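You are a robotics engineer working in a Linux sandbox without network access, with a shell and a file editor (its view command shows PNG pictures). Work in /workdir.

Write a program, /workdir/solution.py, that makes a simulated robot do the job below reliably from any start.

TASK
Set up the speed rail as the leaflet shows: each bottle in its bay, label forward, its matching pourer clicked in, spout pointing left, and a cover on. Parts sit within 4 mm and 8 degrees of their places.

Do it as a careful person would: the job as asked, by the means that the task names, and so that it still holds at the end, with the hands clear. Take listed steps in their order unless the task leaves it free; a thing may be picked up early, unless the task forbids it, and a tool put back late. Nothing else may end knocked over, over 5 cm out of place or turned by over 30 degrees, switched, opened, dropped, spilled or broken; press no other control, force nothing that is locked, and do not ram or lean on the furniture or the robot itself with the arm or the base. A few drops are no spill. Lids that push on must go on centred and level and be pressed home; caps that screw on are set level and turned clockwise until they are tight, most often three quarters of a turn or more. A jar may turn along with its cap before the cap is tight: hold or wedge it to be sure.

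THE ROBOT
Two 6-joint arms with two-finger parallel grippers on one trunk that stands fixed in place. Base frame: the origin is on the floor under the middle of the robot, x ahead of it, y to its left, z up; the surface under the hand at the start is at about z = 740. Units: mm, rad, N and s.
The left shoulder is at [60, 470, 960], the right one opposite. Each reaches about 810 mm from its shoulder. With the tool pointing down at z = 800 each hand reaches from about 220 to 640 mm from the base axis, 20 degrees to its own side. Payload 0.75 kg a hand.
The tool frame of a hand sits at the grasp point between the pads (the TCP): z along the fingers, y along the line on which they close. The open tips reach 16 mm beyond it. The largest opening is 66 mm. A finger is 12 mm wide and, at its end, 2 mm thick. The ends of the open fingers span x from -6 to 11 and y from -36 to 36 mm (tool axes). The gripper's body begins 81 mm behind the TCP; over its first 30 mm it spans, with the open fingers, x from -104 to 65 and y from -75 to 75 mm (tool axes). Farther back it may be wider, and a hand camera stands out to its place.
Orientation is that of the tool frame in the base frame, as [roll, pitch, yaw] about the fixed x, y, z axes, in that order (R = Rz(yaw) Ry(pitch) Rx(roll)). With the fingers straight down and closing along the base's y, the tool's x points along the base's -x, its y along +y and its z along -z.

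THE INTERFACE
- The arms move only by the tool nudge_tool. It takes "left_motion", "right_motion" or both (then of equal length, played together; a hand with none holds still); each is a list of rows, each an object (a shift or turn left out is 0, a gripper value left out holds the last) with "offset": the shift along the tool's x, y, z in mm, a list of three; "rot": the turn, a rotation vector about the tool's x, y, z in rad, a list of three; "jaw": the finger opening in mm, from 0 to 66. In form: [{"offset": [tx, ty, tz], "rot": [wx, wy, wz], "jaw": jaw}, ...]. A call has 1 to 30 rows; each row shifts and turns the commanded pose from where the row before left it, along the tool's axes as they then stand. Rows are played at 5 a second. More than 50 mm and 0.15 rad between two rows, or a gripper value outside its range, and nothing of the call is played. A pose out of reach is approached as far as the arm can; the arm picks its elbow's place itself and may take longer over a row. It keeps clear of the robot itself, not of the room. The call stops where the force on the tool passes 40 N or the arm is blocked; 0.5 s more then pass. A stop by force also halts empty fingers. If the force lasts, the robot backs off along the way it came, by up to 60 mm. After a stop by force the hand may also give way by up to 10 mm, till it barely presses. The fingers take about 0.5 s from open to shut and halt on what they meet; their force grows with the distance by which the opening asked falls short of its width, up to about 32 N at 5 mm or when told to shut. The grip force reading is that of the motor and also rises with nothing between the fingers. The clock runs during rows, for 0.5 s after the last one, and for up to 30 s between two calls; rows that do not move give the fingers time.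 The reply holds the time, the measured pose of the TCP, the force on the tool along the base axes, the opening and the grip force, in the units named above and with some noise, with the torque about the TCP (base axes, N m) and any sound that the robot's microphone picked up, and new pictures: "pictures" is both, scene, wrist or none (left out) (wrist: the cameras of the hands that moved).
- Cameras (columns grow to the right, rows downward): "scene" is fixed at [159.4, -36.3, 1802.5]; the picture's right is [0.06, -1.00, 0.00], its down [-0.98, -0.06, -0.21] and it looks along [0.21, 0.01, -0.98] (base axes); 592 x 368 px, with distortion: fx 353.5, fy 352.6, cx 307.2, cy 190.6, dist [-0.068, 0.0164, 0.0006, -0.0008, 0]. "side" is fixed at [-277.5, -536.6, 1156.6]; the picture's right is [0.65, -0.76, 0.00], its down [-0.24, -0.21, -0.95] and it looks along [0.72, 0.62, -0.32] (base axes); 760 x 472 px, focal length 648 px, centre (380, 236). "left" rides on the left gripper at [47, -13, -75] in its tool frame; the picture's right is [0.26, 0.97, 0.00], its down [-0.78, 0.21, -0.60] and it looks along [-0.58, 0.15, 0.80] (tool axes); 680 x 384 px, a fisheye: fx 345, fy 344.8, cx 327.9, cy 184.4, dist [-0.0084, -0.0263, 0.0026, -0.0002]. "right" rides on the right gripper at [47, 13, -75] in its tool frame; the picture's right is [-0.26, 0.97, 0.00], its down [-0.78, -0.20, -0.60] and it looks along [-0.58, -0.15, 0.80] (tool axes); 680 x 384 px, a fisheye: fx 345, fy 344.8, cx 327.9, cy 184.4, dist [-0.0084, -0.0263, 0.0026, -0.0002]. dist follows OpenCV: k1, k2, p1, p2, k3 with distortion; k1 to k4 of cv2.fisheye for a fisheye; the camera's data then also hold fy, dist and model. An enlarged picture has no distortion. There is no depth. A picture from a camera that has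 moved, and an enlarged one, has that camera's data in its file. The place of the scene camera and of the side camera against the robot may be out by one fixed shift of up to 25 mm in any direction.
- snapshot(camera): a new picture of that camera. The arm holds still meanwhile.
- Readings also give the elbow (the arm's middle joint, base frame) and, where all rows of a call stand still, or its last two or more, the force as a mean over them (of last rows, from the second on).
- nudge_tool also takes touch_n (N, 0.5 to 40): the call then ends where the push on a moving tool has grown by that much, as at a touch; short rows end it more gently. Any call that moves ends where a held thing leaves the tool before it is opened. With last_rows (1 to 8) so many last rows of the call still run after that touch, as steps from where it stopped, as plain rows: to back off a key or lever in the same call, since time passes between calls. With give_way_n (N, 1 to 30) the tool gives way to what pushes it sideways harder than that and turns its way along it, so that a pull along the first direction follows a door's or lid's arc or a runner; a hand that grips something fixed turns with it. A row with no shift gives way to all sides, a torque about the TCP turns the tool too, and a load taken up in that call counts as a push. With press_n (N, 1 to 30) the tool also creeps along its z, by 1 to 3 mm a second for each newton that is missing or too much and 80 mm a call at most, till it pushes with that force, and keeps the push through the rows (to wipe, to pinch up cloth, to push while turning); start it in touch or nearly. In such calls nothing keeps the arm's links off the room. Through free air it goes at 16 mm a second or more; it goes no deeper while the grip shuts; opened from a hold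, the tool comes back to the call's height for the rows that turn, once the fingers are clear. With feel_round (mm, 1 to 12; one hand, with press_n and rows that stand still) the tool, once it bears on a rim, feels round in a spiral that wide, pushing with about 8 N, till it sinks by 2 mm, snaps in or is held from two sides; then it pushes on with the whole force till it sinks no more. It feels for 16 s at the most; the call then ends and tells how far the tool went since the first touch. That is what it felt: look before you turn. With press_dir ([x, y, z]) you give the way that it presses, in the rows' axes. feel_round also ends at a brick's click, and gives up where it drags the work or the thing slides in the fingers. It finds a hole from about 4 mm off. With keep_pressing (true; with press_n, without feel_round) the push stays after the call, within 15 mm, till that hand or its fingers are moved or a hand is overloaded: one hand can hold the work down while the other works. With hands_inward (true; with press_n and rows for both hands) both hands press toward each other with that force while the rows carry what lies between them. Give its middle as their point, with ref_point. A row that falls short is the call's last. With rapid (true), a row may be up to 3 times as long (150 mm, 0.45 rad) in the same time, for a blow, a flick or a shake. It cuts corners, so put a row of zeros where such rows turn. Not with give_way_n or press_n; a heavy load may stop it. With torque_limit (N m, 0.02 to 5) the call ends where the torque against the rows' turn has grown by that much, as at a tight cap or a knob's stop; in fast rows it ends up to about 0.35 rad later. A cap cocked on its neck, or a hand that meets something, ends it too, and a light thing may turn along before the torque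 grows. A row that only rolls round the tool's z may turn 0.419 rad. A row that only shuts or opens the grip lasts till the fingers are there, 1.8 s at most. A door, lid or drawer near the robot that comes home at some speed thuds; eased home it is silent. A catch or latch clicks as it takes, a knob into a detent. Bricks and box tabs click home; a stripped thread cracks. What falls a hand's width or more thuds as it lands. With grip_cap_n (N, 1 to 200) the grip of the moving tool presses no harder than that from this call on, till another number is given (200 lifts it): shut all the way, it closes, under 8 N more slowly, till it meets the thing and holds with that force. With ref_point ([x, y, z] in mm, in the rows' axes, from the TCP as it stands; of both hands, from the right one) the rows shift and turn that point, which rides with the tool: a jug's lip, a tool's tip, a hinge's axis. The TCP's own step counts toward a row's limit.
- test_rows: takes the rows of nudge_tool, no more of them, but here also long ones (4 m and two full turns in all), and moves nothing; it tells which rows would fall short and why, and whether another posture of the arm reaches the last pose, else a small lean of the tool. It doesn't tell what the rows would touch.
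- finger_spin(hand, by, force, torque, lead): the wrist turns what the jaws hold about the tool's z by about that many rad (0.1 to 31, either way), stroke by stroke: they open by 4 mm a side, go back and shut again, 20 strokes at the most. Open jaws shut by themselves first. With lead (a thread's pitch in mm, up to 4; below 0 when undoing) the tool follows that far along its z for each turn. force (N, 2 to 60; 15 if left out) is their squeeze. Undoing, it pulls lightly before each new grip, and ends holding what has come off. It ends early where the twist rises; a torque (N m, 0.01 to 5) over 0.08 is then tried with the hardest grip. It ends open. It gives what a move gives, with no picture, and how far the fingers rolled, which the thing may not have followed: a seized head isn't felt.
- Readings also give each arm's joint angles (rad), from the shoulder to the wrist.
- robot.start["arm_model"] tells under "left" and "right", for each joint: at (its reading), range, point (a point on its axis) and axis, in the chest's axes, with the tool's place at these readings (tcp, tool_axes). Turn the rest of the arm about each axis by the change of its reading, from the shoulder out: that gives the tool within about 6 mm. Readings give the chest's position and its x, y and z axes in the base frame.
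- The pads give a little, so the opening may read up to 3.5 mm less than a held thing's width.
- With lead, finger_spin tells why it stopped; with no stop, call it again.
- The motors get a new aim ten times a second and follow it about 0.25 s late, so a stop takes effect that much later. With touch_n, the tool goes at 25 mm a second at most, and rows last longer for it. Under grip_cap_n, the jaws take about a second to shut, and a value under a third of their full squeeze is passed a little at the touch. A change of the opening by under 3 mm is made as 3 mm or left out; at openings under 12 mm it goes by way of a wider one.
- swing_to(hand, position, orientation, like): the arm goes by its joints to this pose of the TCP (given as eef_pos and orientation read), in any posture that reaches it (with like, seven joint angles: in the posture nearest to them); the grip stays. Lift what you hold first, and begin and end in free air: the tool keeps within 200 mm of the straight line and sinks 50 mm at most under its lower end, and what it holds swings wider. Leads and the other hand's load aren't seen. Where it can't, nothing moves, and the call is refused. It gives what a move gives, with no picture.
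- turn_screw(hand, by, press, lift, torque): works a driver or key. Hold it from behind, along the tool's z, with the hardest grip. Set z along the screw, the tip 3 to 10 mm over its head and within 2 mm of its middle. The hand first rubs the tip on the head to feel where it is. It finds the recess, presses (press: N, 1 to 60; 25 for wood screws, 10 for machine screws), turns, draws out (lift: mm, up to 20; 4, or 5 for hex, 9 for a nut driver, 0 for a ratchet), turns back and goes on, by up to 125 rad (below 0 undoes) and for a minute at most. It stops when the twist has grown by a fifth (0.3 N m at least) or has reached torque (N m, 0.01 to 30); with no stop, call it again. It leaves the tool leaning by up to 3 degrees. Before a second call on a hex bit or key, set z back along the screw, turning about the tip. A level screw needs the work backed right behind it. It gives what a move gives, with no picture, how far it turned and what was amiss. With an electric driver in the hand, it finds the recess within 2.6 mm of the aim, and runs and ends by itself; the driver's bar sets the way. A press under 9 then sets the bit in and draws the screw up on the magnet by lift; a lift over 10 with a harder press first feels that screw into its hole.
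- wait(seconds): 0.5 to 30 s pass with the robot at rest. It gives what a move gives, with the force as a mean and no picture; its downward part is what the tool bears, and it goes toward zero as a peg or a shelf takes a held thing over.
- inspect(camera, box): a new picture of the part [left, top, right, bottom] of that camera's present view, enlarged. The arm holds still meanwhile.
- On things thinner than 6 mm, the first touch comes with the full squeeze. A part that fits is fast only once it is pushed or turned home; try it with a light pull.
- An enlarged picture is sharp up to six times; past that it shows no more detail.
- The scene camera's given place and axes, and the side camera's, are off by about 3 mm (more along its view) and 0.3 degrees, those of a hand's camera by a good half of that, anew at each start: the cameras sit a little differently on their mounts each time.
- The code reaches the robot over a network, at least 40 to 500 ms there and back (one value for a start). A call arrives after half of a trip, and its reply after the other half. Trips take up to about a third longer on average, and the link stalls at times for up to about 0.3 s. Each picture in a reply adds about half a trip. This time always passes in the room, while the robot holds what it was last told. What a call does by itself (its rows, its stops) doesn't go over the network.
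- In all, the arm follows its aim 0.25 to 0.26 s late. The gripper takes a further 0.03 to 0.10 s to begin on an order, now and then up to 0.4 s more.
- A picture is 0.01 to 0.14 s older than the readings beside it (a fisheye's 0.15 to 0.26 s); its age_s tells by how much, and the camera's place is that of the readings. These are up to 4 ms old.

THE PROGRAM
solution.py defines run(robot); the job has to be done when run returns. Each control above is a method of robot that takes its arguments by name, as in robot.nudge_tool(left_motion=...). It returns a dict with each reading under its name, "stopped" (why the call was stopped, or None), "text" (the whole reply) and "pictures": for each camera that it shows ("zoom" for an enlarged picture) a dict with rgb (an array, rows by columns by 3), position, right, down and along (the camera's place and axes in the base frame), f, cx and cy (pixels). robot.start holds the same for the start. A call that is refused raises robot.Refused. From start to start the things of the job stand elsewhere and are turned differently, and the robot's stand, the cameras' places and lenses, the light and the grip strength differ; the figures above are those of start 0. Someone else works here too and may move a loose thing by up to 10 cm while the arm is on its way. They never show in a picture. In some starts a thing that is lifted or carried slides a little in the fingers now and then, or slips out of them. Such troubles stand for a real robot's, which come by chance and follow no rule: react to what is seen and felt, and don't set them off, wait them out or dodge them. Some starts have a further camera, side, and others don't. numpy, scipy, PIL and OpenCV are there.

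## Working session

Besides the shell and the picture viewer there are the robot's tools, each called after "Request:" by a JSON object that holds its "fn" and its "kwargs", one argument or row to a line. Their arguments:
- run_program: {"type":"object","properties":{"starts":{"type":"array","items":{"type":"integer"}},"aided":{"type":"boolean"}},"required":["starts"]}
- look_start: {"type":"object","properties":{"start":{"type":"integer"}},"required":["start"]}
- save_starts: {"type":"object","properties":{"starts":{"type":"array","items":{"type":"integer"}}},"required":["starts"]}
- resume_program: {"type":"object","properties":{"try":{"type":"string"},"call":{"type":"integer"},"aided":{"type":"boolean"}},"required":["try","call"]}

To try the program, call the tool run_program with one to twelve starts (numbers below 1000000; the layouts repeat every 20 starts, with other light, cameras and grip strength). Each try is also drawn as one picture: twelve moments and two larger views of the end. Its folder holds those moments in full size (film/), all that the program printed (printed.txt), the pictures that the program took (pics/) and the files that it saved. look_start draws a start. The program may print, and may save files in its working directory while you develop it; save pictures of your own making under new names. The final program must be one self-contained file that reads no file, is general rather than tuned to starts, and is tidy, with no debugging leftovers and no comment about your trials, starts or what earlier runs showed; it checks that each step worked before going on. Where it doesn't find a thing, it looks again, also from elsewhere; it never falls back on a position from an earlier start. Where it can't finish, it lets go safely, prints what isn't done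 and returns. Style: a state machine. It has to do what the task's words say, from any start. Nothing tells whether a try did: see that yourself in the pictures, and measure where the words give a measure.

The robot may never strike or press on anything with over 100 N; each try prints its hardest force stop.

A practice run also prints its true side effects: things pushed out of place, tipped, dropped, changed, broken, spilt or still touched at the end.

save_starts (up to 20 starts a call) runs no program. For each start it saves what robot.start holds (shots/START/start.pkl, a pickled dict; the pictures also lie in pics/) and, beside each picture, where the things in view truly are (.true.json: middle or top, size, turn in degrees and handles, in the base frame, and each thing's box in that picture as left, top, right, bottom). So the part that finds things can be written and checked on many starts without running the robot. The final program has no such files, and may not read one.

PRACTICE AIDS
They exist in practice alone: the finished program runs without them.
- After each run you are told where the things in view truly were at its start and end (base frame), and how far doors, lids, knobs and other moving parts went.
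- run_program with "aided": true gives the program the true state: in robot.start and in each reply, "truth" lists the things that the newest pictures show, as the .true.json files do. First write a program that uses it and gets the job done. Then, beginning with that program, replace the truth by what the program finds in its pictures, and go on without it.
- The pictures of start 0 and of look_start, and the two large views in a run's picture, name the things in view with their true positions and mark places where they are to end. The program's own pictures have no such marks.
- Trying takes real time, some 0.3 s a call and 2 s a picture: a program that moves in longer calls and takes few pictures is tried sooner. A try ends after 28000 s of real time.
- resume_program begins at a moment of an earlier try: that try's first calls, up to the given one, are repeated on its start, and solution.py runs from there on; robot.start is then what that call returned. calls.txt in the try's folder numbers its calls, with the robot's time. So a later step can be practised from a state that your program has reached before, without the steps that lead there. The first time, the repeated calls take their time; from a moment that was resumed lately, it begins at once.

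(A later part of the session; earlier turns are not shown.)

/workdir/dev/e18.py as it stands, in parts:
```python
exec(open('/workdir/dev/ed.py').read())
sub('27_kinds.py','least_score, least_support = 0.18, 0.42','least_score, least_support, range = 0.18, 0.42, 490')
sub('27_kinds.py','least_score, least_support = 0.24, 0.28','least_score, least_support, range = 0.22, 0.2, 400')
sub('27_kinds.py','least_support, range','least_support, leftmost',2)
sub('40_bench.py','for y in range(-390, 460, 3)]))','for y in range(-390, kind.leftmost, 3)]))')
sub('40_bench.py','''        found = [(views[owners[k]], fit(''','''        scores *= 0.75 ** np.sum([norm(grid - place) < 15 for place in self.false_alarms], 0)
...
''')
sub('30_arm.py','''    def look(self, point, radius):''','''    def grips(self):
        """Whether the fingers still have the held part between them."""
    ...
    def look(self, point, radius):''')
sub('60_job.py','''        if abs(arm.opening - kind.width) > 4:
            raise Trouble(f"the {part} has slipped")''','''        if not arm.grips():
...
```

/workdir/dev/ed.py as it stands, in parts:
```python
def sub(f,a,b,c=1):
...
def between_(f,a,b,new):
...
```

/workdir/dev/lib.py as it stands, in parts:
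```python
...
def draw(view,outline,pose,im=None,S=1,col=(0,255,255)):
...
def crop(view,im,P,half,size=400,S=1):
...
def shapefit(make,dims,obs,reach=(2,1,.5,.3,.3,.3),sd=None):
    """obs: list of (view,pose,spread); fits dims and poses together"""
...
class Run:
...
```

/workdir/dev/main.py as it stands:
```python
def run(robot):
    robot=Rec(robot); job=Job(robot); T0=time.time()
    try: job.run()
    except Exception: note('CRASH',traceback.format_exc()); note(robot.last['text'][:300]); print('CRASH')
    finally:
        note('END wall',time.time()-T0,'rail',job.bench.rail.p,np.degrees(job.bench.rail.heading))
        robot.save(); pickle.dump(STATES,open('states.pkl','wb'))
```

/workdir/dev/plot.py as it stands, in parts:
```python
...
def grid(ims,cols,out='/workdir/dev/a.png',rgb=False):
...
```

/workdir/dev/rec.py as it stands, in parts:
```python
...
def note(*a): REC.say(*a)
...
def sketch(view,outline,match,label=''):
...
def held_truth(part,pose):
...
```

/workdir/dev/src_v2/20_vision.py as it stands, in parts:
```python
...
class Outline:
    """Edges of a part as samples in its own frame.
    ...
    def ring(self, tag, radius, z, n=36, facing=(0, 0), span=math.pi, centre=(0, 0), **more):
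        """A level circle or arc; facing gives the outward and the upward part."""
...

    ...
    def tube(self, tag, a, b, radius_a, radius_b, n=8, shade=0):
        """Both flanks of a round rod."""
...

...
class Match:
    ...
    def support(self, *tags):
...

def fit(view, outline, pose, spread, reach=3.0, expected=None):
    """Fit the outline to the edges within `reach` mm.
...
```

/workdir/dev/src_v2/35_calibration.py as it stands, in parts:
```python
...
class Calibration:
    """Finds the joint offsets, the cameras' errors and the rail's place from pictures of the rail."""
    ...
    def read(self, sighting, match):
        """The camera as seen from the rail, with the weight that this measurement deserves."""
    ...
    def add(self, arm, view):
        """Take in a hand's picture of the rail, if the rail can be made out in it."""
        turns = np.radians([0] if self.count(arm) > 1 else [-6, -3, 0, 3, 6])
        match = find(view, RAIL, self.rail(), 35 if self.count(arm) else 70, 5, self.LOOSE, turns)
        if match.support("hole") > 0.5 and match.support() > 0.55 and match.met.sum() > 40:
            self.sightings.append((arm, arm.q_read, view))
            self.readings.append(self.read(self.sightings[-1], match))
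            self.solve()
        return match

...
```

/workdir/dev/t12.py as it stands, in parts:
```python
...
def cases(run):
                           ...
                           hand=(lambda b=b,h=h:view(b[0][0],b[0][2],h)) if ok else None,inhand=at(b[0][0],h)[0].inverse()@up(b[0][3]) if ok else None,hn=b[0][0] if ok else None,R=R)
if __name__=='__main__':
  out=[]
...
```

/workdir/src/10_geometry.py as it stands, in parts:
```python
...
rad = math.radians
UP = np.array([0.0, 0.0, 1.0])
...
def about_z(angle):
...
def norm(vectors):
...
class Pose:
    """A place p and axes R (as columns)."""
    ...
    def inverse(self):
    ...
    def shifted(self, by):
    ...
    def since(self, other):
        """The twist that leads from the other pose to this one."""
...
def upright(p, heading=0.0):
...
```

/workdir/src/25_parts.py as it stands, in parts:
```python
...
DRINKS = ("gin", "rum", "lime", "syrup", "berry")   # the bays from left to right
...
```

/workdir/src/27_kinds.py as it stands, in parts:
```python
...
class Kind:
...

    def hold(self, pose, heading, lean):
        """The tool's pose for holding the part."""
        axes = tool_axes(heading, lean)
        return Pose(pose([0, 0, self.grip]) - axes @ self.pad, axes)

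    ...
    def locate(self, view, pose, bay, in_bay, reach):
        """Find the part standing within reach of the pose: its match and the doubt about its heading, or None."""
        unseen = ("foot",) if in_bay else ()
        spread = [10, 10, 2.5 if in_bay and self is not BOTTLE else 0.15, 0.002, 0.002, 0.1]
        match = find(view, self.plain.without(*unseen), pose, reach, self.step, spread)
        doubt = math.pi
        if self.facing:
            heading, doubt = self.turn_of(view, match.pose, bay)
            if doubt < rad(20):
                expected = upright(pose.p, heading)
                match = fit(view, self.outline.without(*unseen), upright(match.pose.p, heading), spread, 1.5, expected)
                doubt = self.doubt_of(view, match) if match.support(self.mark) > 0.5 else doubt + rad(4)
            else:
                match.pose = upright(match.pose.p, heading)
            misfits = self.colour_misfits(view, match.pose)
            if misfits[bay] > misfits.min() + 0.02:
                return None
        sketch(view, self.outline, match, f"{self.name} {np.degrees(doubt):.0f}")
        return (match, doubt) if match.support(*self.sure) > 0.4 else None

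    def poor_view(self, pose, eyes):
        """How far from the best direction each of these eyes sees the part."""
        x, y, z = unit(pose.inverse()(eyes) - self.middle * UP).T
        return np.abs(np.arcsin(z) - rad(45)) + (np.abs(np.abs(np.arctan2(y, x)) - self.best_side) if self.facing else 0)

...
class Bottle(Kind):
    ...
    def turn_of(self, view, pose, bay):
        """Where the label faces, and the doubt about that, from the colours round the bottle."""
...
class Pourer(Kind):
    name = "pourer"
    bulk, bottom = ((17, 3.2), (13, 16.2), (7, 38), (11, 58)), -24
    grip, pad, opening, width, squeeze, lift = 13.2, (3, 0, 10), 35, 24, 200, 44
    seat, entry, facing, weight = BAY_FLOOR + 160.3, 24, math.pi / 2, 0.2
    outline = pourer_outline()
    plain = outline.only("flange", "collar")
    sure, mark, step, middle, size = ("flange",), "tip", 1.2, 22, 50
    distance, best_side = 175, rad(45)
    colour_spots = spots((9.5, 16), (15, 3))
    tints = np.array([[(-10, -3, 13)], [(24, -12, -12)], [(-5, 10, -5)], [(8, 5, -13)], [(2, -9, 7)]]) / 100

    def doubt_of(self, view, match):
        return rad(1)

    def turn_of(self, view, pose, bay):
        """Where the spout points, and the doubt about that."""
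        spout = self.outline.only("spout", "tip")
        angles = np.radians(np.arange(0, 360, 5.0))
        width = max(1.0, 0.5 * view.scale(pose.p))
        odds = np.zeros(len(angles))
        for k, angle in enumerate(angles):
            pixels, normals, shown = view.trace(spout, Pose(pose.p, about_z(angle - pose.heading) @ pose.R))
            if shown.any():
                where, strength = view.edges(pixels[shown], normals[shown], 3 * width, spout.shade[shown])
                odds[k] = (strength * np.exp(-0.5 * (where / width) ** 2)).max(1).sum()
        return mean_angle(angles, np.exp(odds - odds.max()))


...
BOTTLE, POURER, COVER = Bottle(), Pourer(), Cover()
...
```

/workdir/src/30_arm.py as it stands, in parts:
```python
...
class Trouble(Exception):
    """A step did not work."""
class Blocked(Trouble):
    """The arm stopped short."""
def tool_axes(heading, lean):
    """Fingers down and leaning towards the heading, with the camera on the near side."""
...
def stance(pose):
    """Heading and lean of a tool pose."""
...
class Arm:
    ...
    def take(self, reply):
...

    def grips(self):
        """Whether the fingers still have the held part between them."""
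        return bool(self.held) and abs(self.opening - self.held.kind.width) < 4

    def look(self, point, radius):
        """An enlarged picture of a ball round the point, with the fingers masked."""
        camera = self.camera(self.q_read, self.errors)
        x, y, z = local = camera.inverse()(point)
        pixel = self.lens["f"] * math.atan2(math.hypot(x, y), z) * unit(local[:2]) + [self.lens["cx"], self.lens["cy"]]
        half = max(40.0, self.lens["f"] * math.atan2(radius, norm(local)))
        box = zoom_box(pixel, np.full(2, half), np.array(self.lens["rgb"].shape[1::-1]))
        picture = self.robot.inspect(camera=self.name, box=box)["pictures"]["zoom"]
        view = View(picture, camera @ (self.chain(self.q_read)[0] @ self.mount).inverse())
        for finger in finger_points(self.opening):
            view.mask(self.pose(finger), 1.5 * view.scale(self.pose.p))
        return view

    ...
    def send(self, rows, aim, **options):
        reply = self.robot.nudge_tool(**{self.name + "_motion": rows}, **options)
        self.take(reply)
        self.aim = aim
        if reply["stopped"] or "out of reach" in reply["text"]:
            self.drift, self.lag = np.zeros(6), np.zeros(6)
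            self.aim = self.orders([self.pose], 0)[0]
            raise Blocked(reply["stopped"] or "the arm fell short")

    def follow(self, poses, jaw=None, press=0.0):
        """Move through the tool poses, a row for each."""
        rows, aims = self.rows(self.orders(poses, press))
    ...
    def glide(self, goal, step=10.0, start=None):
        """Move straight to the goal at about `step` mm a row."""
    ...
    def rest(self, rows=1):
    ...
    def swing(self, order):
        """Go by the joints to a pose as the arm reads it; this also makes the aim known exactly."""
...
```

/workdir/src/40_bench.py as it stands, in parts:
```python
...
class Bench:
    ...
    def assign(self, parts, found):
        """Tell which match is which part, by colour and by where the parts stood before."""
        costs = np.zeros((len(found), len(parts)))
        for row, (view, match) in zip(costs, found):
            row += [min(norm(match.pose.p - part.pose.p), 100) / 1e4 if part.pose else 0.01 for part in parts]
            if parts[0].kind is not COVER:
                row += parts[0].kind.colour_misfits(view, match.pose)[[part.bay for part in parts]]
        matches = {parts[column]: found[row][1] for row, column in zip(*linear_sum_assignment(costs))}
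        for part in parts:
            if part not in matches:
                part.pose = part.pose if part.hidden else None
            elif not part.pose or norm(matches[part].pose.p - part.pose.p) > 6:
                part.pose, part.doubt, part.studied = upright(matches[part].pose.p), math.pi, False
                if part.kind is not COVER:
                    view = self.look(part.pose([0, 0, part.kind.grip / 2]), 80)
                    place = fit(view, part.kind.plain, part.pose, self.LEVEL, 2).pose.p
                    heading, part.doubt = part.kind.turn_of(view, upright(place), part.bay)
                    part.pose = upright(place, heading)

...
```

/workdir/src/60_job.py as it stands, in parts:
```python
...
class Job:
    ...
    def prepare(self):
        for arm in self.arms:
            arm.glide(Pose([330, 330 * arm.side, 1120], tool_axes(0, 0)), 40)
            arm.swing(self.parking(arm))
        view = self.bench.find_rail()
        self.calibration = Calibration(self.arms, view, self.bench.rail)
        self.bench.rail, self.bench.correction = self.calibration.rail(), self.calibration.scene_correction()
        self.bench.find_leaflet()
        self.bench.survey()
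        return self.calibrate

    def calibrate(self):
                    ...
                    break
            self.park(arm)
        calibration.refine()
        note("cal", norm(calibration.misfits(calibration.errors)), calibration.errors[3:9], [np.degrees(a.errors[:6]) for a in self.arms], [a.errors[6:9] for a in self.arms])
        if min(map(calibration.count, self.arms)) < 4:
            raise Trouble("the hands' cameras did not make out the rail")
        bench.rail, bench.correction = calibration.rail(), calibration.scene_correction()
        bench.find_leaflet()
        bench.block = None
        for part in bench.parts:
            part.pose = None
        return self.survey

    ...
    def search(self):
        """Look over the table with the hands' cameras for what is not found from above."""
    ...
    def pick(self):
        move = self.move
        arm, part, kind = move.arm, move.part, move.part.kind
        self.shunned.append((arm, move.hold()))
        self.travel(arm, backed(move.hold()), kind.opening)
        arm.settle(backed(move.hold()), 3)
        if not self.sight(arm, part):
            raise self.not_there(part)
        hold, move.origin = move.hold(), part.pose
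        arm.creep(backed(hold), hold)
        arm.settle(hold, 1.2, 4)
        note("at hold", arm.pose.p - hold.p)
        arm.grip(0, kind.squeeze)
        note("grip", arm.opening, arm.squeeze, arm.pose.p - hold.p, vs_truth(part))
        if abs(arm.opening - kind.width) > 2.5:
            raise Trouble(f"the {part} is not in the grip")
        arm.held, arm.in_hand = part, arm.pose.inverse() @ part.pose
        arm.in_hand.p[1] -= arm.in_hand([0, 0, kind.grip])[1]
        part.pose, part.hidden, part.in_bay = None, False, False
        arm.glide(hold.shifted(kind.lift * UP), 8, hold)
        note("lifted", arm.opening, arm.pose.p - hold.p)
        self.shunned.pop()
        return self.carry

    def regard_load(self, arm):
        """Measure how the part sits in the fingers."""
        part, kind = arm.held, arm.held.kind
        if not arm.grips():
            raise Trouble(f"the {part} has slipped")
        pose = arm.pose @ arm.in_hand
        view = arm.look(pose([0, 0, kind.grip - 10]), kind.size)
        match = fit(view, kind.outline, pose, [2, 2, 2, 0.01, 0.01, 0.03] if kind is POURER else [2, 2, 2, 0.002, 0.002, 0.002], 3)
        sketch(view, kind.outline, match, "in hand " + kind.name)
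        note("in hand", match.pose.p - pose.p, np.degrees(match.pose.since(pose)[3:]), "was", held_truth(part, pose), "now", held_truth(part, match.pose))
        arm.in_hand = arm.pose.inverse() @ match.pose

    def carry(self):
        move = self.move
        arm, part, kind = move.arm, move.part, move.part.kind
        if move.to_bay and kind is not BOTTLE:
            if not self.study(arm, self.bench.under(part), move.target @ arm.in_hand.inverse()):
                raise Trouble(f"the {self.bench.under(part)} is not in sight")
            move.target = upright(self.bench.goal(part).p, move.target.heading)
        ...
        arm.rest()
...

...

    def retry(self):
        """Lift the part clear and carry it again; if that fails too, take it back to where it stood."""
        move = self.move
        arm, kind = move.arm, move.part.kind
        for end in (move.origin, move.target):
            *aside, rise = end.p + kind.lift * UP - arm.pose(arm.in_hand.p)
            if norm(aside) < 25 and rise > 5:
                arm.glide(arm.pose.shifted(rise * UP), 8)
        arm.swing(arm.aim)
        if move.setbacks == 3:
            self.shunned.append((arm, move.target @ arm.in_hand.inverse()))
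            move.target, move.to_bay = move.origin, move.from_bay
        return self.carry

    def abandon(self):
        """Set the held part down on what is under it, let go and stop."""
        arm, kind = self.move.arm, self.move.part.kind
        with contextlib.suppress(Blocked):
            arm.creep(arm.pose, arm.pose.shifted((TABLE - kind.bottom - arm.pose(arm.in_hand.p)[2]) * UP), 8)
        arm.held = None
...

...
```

```bash
cd /workdir; cat > dev/e19.py <<'EOF'
exec(open('/workdir/dev/ed.py').read())
sub('27_kinds.py','''        spread = [10, 10, 2.5 if in_bay and self is not BOTTLE else 0.15, 0.002, 0.002, 0.1]
''','''        spread = [10, 10, 1 if self is COVER and not in_bay else 3, 0.002, 0.002, 0.1]
''')
sub('27_kinds.py','''    def poor_view(self, pose, eyes):''','''    def locate_held(self, view, pose, bay, turned):
        """Find the part in the fingers, where it may have slid down from the pose, or also have turned."""
        spread = [2, 2, 2] + ([0.06] * 3 if turned else self.in_grip)
        slides = np.outer(np.arange(0, -45, -self.step), pose.R[:, 2])
        slid = pose.shifted(slides[search(view, self.plain, pose, slides, self.step).argmax()])
        if turned and self is POURER:
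            slid = fit(view, self.plain, slid, spread, 4).pose
            slid = Pose(slid.p, about_z(self.turn_of(view, slid, bay)[0] - slid.heading) @ slid.R)
        kept, other = (fit(view, self.outline, each, spread, 3) for each in (pose, slid))
        return other if other.support() > kept.support() + 0.05 else kept

    def poor_view(self, pose, eyes):''')
sub('27_kinds.py','''    def hold(self, pose, heading, lean):''','''    in_grip = [0.002] * 3   # the doubt about its turn in a sound grip

    def hold(self, pose, heading, lean):''')
sub('27_kinds.py','''    distance, best_side = 175, rad(45)
''','''    distance, best_side, in_grip = 175, rad(45), [0.01, 0.01, 0.03]
''')
sub('40_bench.py','norm(matches[part].pose.p - part.pose.p) > 6','norm((matches[part].pose.p - part.pose.p)[:2]) > 6')
sub('35_calibration.py','''        if match.support("hole") > 0.5''','''        view.edge_maps.clear()
        if match.support("hole") > 0.5''')
between_('30_arm.py','    def grips(self):','    def look(self, point, radius):','''    def grips(self):
        """Whether the fingers still have the held part between them."""
        return bool(self.held) and self.opening > 2

''')
sub('30_arm.py','''        reply = self.robot.nudge_tool(**{self.name + "_motion": rows}, **options)
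        self.take(reply)''','''        reply, width = self.robot.nudge_tool(**{self.name + "_motion": rows}, **options), self.opening
        self.take(reply)''')
sub('30_arm.py','''            raise Blocked(reply["stopped"] or "the arm fell short")
''','''            raise Blocked(reply["stopped"] or "the arm fell short")
        if self.held and abs(self.opening - width) > 2.5:
            raise Trouble(f"the {self.held} has slipped")
''')
between_('60_job.py','    def regard_load(self, arm):','    def carry(self):','''    def regard_load(self, arm):
        """Measure how the part sits in the fingers."""
        part, kind = arm.held, arm.held.kind
        pose = arm.pose @ arm.in_hand
        view = arm.look(pose([0, 0, kind.grip - 10]), kind.size)
        match = kind.locate_held(view, pose, part.bay, not arm.grips_well())
        sketch(view, kind.outline, match, "in hand " + kind.name)
        note("in hand", match.pose.p - pose.p, np.degrees(match.pose.since(pose)[3:]), "was", held_truth(part, pose), "now", held_truth(part, match.pose))
        arm.in_hand = arm.pose.inverse() @ match.pose

''')
sub('30_arm.py','''    def look(self, point, radius):''','''    def grips_well(self):
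        return abs(self.opening - self.held.kind.width) < 2.5

    def look(self, point, radius):''')
between_('60_job.py','    def retry(self):','    def abandon(self):','''    def retry(self):
        """Lift the part clear and carry it again; after a slip or further failures, take it back to where it stood."""
        move = self.move
        arm, kind = move.arm, move.part.kind
        arm.rest()
        self.regard_load(arm)
        for end in (move.origin, move.target):
            *aside, rise = end.p + kind.lift * UP - arm.pose(arm.in_hand.p)
            if norm(aside) < 25 and rise > 5:
                arm.glide(arm.pose.shifted(rise * UP), 8)
        arm.swing(arm.aim)
        if move.setbacks == 3:
            self.shunned.append((arm, move.target @ arm.in_hand.inverse()))
        if move.setbacks >= 3 or not arm.grips_well():
            heading = (Pose(R=tool_axes(move.heading, move.lean)) @ arm.in_hand).heading
            move.target, move.to_bay = upright(move.origin.p, heading), move.from_bay
        return self.carry

''')
sub('60_job.py','''        self.calibration = Calibration(self.arms, view, self.bench.rail)''','''        self.calibration = Calibration(self.arms, view, self.bench.rail)''')
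sub('60_job.py','''        bench.block = None
        for part''','''        bench.block = self.calibration = None
        for part''')
sub('60_job.py','''        arm.glide(hold.shifted(kind.lift * UP), 8, hold)
        note("lifted", arm.opening, arm.pose.p - hold.p)
        self.shunned.pop()
''','''        self.shunned.pop()
        arm.glide(hold.shifted(kind.lift * UP), 8, hold)
        note("lifted", arm.opening, arm.pose.p - hold.p)
''')
EOF
python dev/e19.py; sed -i "s/note('END wall',time.time()-T0,/note('END wall',time.time()-T0,'MB',__import__('resource').getrusage(0).ru_maxrss\/\/1024,/" dev/main.py
cat > dev/t13.py <<'EOF'
exec(open('/workdir/dev/t12.py').read().split("if __name__")[0])
out=[]
for run in sys.argv[1:]:
    for c in cases(run):
        kind=c['kind']; v,tool=c['sight']()
        p0=upright([*c['pose'].p[:2]+np.random.normal(size=2)*2,round(c['pose'].p[2]/4)*4],c['pose'].heading)
        kind.colour_misfits=lambda v,p:np.zeros(5)
        T=[t for t in c['R'].log[c['n']-1][3]['truth'] if t['name'].endswith(kind.name)]; t=min(T,key=lambda t:norm(np.array(t['centre'][:2])-p0.p[:2]))
        bay=DRINKS.index(t['name'].split()[0]) if kind is BOTTLE else 0
        f=kind.locate(v,p0,bay,False,12)
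        if not f: print('miss',run,c['n'],kind.name); continue
        m,d=f; row=[[BOTTLE,POURER,COVER].index(kind),m.support(*kind.sure),m.support(),m.pose.p[2]-p0.p[2],np.degrees(d)]
        if c['inhand']:
            e=m.pose([0,0,kind.grip])-(c['tool']@c['inhand'])([0,0,kind.grip]); e=about_z(-stance(c['tool'])[0])@e
            v2,tool2=c['hand'](); pose=tool2@c['tool'].inverse()@m.pose; pose=pose.shifted(-tool2.R[:,1]*(tool2.inverse()@pose)([0,0,kind.grip])[1])
            a=kind.locate_held(v2,pose,bay,False); b=kind.locate_held(v2,pose.shifted(12*UP),bay,False)
            row+=[e[0],e[1],a.support(),norm(a.pose.p-b.pose.p)]
            if row[-1]>1.5 or abs(e[0])>2.8: print(run,c['n'],kind.name,np.array(row),b.support())
        else: print('no in-hand',run,c['n'],np.array(row),m.pose.p); row+=[0,0,1,0]
        out.append(row)
out=np.array(out)
for k in range(3): x=out[out[:,0]==k][:,1:]; print(k,'min',x.min(0),'\n  med',np.median(x,0),'\n  max',x.max(0))
EOF
python dev/t13.py 021_start{0,3,4,5} 022_start{6,8,9,15}
```

```text
021_start0 447 pourer [ 1.    0.8   0.65  1.69 43.89 -1.8  -0.04  0.76  4.07] 0.5351064321326688
021_start0 917 cover [  2.     0.67   0.64  -1.01 180.    -1.16   1.19   0.57   3.  ] 0.5398337055539767
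021_start3 844 cover [  2.     0.92   0.83  -0.93 180.    -3.02   1.68   0.52   2.57] 0.5077352281208019
021_start3 899 cover [  2.     0.71   0.58   0.16 180.    -1.11   0.85   0.5    3.04] 0.5076612216814343
021_start4 987 cover [  2.     0.93   0.73  -0.72 180.     2.15   0.91   0.61   4.19] 0.4869804588694452
021_start4 1036 cover [  2.     0.79   0.69  -1.59 180.    -1.46   2.67   0.56   1.53] 0.5833400603538481
021_start5 575 pourer [ 1.    0.93  0.76  0.24  1.   -1.12  1.72  0.78  1.93] 0.6169211791986313
021_start5 761 cover [  2.     0.78   0.72  -1.08 180.    -2.05  -0.19   0.56   3.6 ] 0.5608687269405425
021_start5 856 cover [  2.     0.93   0.78  -0.53 180.    -2.85   0.76   0.5    8.18] 0.3671495665743613
no in-hand 022_start6 163 [ 0.    0.72  0.63  0.71 94.55] [ 613.65 -299.8   740.71]
022_start6 804 cover [  2.     0.92   0.81  -0.63 180.    -1.17   1.63   0.49   1.76] 0.4706352740864931
022_start6 997 cover [  2.     0.95   0.71   0.01 180.    -1.6   -1.73   0.51   2.69] 0.504265595101097
no in-hand 022_start8 628 [1.   0.89 0.81 1.29 1.  ] [254.22 182.63 773.29]
no in-hand 022_start9 579 [1.   0.94 0.89 3.91 1.  ] [307.2  177.67 775.91]
no in-hand 022_start9 607 [1.   0.96 0.92 4.51 1.  ] [295.52 160.45 776.51]
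022_start9 859 cover [  2.     0.9    0.75  -0.35 180.    -2.4   -1.38   0.57   4.49] 0.4692326970767314
022_start9 956 cover [  2.     0.95   0.8    0.96 180.    -1.77  -1.72   0.6    2.24] 0.503182141941978
022_start15 777 cover [  2.     0.95   0.81  -0.64 180.    -1.13  -0.23   0.47   6.67] 0.4754205226141841
022_start15 1017 cover [  2.     0.94   0.82   0.22 180.    -2.04  -0.22   0.43   3.89] 0.47283955236227115
0 min [ 0.46  0.46 -2.65  1.67 -1.44 -2.15  0.46  0.  ] 
  med [ 0.64  0.57  0.55 71.28 -0.17 -0.02  0.54  0.03] 
  max [  0.88   0.71   3.   103.92   1.84   1.62   1.     0.47]
1 min [ 0.69  0.65 -0.51  1.   -2.45 -1.97  0.58  0.  ] 
  med [ 0.89  0.8   0.84  1.   -0.25 -0.02  0.79  0.01] 
  max [ 0.97  0.92  4.51 43.89  1.    2.61  1.    4.07]
2 min [  0.63   0.58  -2.08 180.    -3.02  -2.16   0.43   0.  ] 
  med [  0.89   0.75  -0.5  180.    -1.26   0.68   0.51   0.58] 
  max [  0.96   0.84   1.29 180.     2.15   2.67   0.61   8.18]
```

```bash
cd /workdir; cat > dev/t14.py <<'EOF'
exec(open('/workdir/dev/t12.py').read().split("if __name__")[0])
ims=[]
for run,ns in (('021_start4',(987,)),('021_start5',(856,)),('022_start15',(777,)),('022_start6',(997,))):
    for c in cases(run):
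        if c['n'] in ns:
            v,tool=c['hand'](); im=np.clip(v.image,0,255).astype(np.uint8); p=tool@c['inhand']
            ims.append((crop(v,im,p([0,0,35]),36,450),crop(v,draw(v,COVER.outline,p),p([0,0,35]),36,450)))
grid([i[0] for i in ims]+[i[1] for i in ims],4,rgb=True)
EOF
python dev/t14.py
```

```text
(no output)
```

View /workdir/dev/a.png

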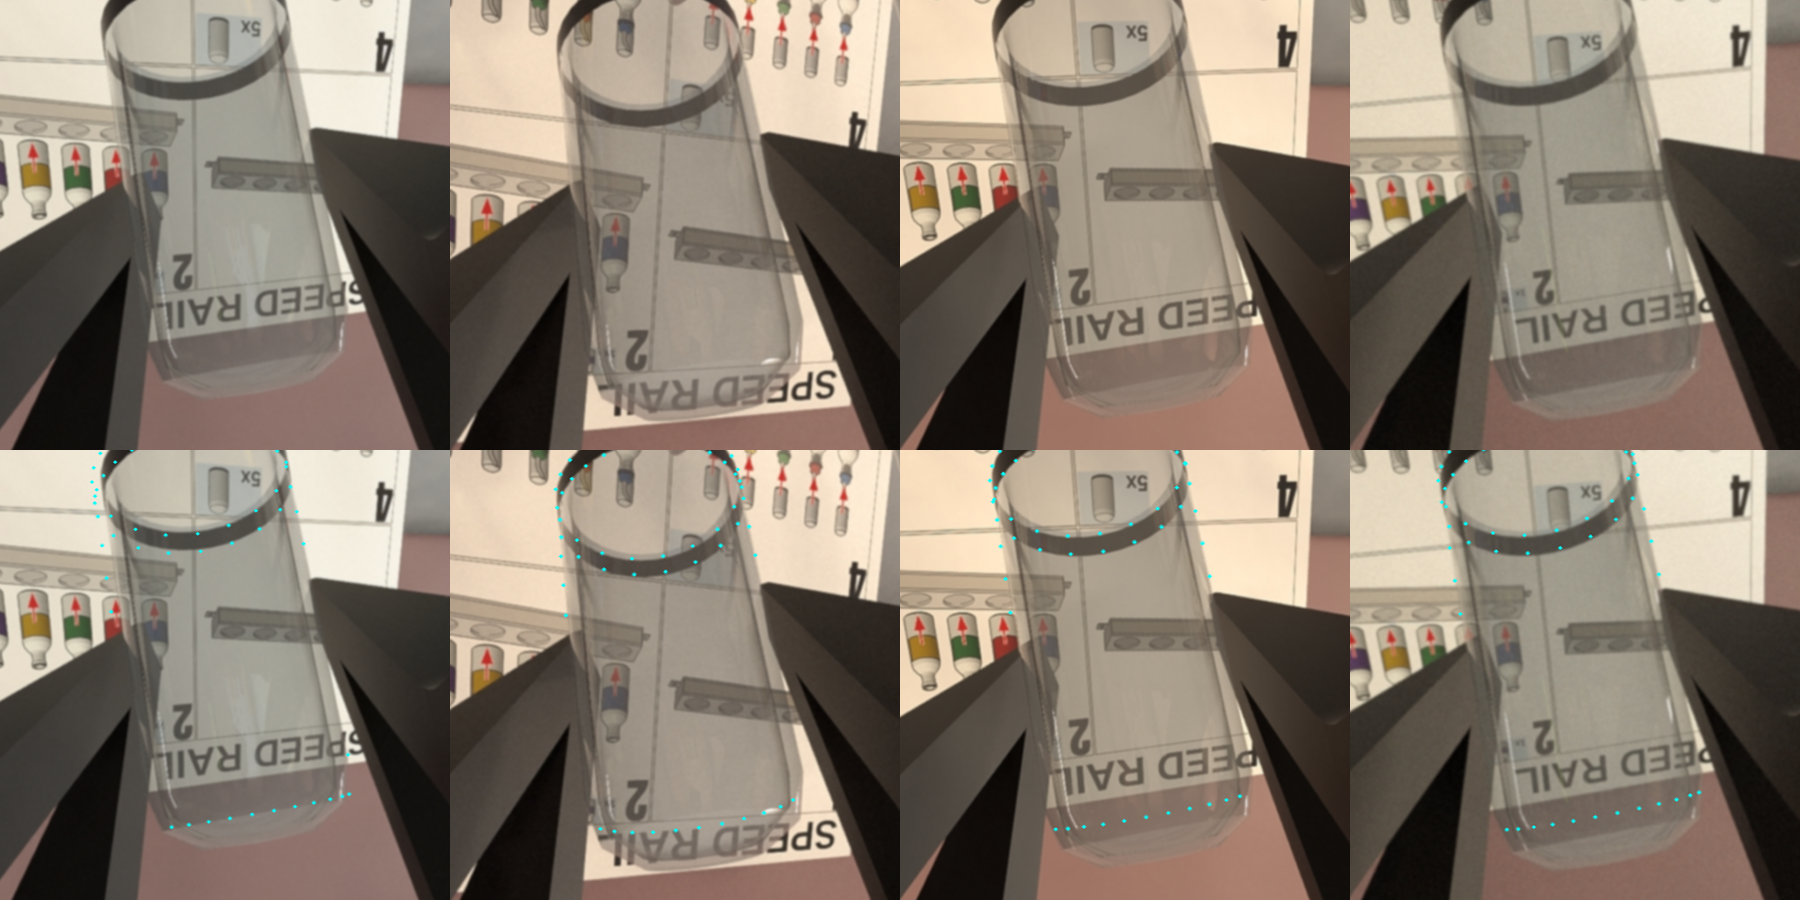

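```bash
cd /workdir; cat > dev/t15.py <<'EOF'
exec(open('/workdir/dev/t12.py').read().split("if __name__")[0])
R=Run('022_start6'); print([t for t in R.start['truth'] if 'cover' in t['name']][0])
near=[];far=[]
for run in ('021_start0','021_start4','021_start5','022_start15','022_start6','022_start9'):
    for c in cases(run):
        if c['kind'] is COVER and c['hand']:
            v,tool=c['hand'](); p=tool@c['tool'].inverse()@c['pose']; p=p.shifted(-tool.R[:,1]*(tool.inverse()@p)([0,0,36])[1]); near.append((v,p,[1.5,1.5,1.5,.01,.01,.01]))
            far.append((c['sight']()[0],c['pose'],[3,3,1.5,.003,.003,.01]))
def make(r=16.5,h=3.2,rb=16.5,rw=16.3,z0=0,rt=15.5,zt=57,zd=62,rd=11,zb0=0,zb1=3.2):
    o=Outline()
    o.ring("band0", r, z0, 30, facing=(1, 0), shade=1).ring("band1", r, h, 30, facing=(1, 0), shade=-1)
    o.ring("back0", rb, zb0, 16, facing=(-1, 0)).ring("back1", rb, zb1, 16, facing=(-1, 0))
    o.tube("wall", (0, 0, 6), (0, 0, 54), rw, rw, 8).tube("band2",(0,0,.5),(0,0,2.5),r,r,2)
    return o.ring("top", rt, zt, 24, facing=(-1, 0)).ring("dome",rd,zd,24,facing=(-1,0))
for nm,obs in (('near',near),('far',far)):
    d,ps,mets=shapefit(make,dict(h=3.2,rb=16.5,rw=16.3,rt=15.5,zt=57,zd=62,rd=11,zb0=0,zb1=3.2),obs,reach=(3,2,1,.5,.3,.3))
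    print(nm,d,{k:round(np.mean([m[k] for m in mets if k in m]),2) for k in mets[0]})
    e=np.array([p.p-o[1].p for p,o in zip(ps,obs)]); print(e.mean(0),e.std(0))
    if nm=='near': grid([crop(o[0],draw(o[0],make(**d),p),p([0,0,30]),42,450) for o,p in list(zip(obs,ps))[::4]],4,rgb=True)
EOF
python dev/t15.py | sed 's/np.float64//g'
```

```text
{'name': 'dust cover', 'centre': [376.0, -135.0, 771.0], 'size': [33.0, 33.0, 62.0], 'yaw': 86.0, 'tilt': 0, 'foot_top_z': [740.0, 802.0]}
near {'h': 4.1, 'rb': 16.12, 'rw': 15.74, 'rt': 12.82, 'zt': 61.41, 'zd': 63.7, 'rd': 10.38, 'zb0': 1.58, 'zb1': 1.59} {'band0': (0.79), 'band1': (0.71), 'back0': (0.7), 'back1': (0.7), 'wall': (0.36), 'band2': (0.58), 'top': (0.32), 'dome': (0.38)}
[ 2.    0.17 -3.22] [1.15 1.72 0.64]
far {'h': 4.01, 'rb': 16.5, 'rw': 15.68, 'rt': 13.76, 'zt': 58.2, 'zd': 59.92, 'rd': 12.18, 'zb0': 0.19, 'zb1': 4.34} {'band0': (0.79), 'band1': (0.88), 'back0': (0.36), 'back1': (0.62), 'wall': (0.29), 'band2': (0.82), 'top': (0.35), 'dome': (0.4)}
[ 0.02 -0.04 -0.32] [0.31 0.35 0.8 ]
```

View /workdir/dev/a.png

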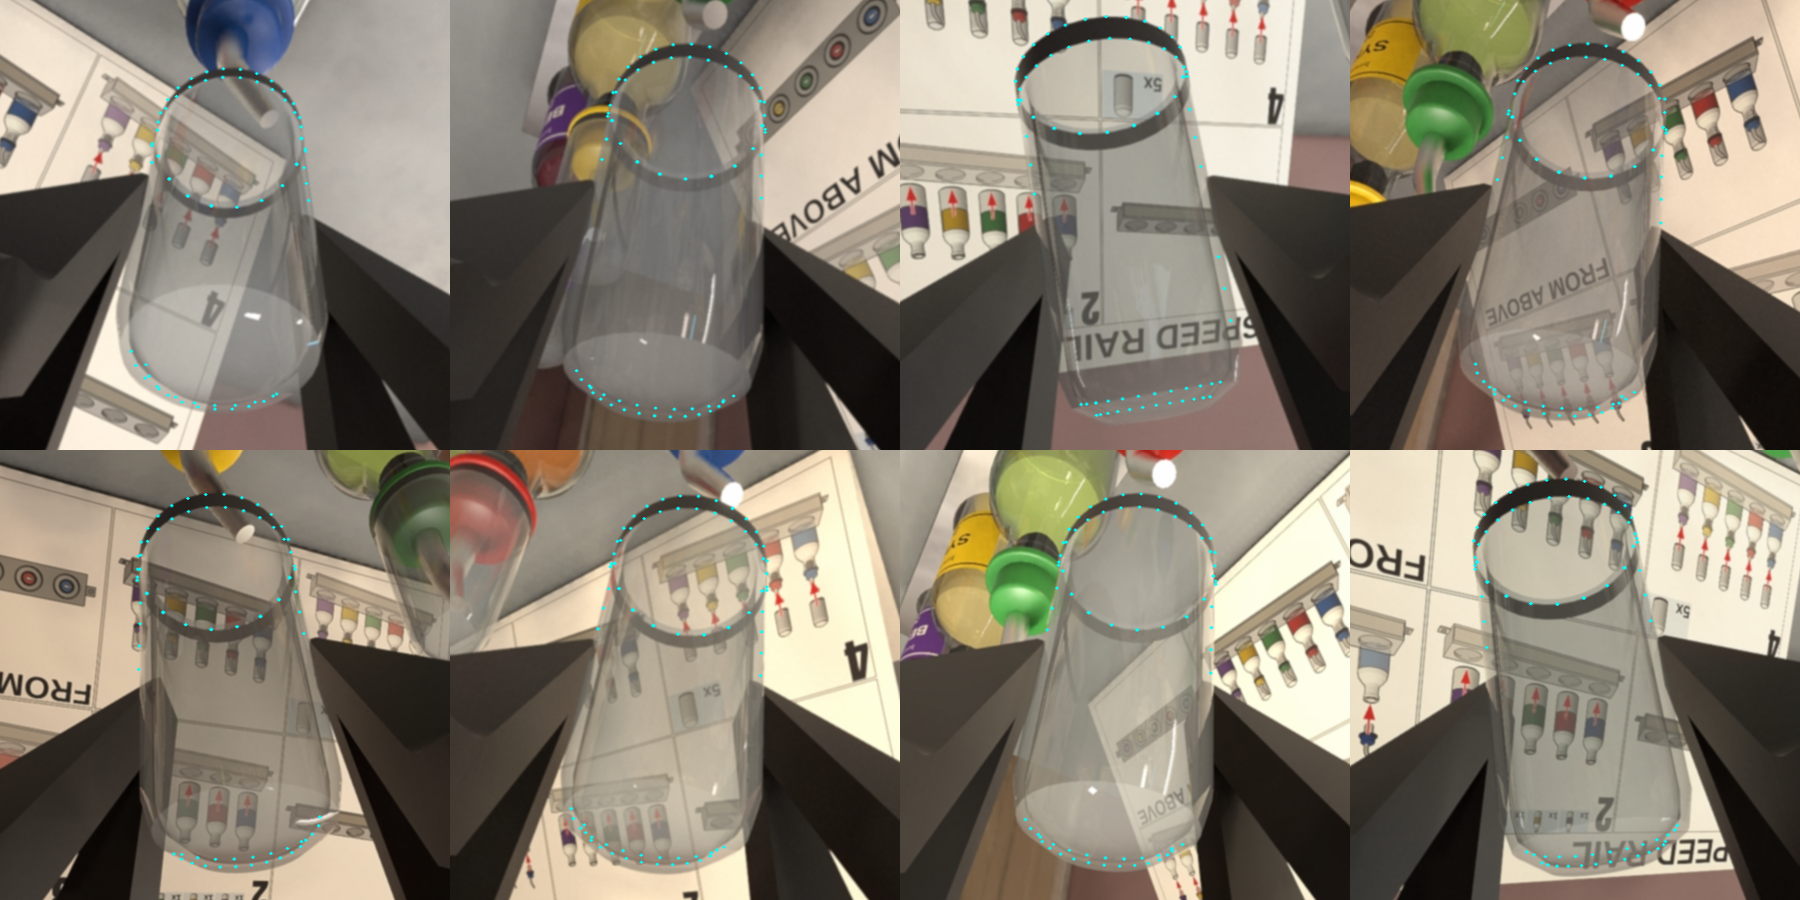

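```bash
cd /workdir; cat > dev/t15b.py <<'EOF'
exec(open('/workdir/dev/t15.py').read().split("def make")[0])
def make(r=16.2,h=4,rb=16.2,rw=16,z0=0,rt=15.5,zt=57,zd=62,rd=12,zb0=0,zb1=4):
    o=Outline()
    o.ring("band0", r, z0, 30, facing=(1, 0), shade=1).ring("band1", r, h, 30, facing=(1, 0), shade=-1)
    o.ring("back0", rb, zb0, 16, facing=(-1, 0),shade=-1).ring("back1", rb, zb1, 16, facing=(-1, 0),shade=1)
    o.tube("wall", (0, 0, 6), (0, 0, 54), rw, rw, 8).tube("band2",(0,0,.5),(0,0,3.5),r,r,2)
    return o.ring("top", rt, zt, 24, facing=(-1, 0)).ring("dome",rd,zd,24,facing=(-1,0))
near=[(v,p,[1,1,.7,.01,.01,.01]) for v,p,s in near]
for nm,obs in (('near',near),('far',far)):
    d,ps,mets=shapefit(make,dict(r=16.2,h=4,rb=16.2,rw=16,rt=15.5,zt=57,zd=62,rd=12,zb0=0,zb1=4),obs,reach=(3,2,1.5,1,.7,.5,.3,.3),sd=dict(rt=.3,zt=.3,zd=.3,rd=.3))
    print(nm,d,{k:round(np.mean([m[k] for m in mets if k in m]),2) for k in mets[0]})
    e=np.array([p.p-o[1].p for p,o in zip(ps,obs)]); print(e.mean(0),e.std(0))
    if nm=='near': grid([crop(o[0],draw(o[0],make(**d),p),p([0,0,30]),42,450) for o,p in list(zip(obs,ps))[::4]],4,rgb=True)
EOF
python dev/t15b.py | sed 's/np.float64//g'
```

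```text
{'name': 'dust cover', 'centre': [376.0, -135.0, 771.0], 'size': [33.0, 33.0, 62.0], 'yaw': 86.0, 'tilt': 0, 'foot_top_z': [740.0, 802.0]}
near {'r': 15.62, 'h': 3.95, 'rb': 15.56, 'rw': 14.66, 'rt': 14.78, 'zt': 58.31, 'zd': 61.3, 'rd': 11.46, 'zb0': 1.95, 'zb1': 5.98} {'band0': (0.84), 'band1': (0.84), 'back0': (0.7), 'back1': (0.64), 'wall': (0.36), 'band2': (0.7), 'top': (0.26), 'dome': (0.38)}
[-0.42 -0.03 -0.12] [0.72 0.78 0.58]
far {'r': 16.49, 'h': 4.04, 'rb': 16.55, 'rw': 14.96, 'rt': 15.04, 'zt': 56.89, 'zd': 60.53, 'rd': 12.19, 'zb0': -1.25, 'zb1': 4.38} {'band0': (0.76), 'band1': (0.86), 'back0': (0.19), 'back1': (0.53), 'wall': (0.14), 'band2': (0.78), 'top': (0.36), 'dome': (0.45)}
[ 0.08 -0.01 -0.53] [0.38 0.49 1.  ]
```

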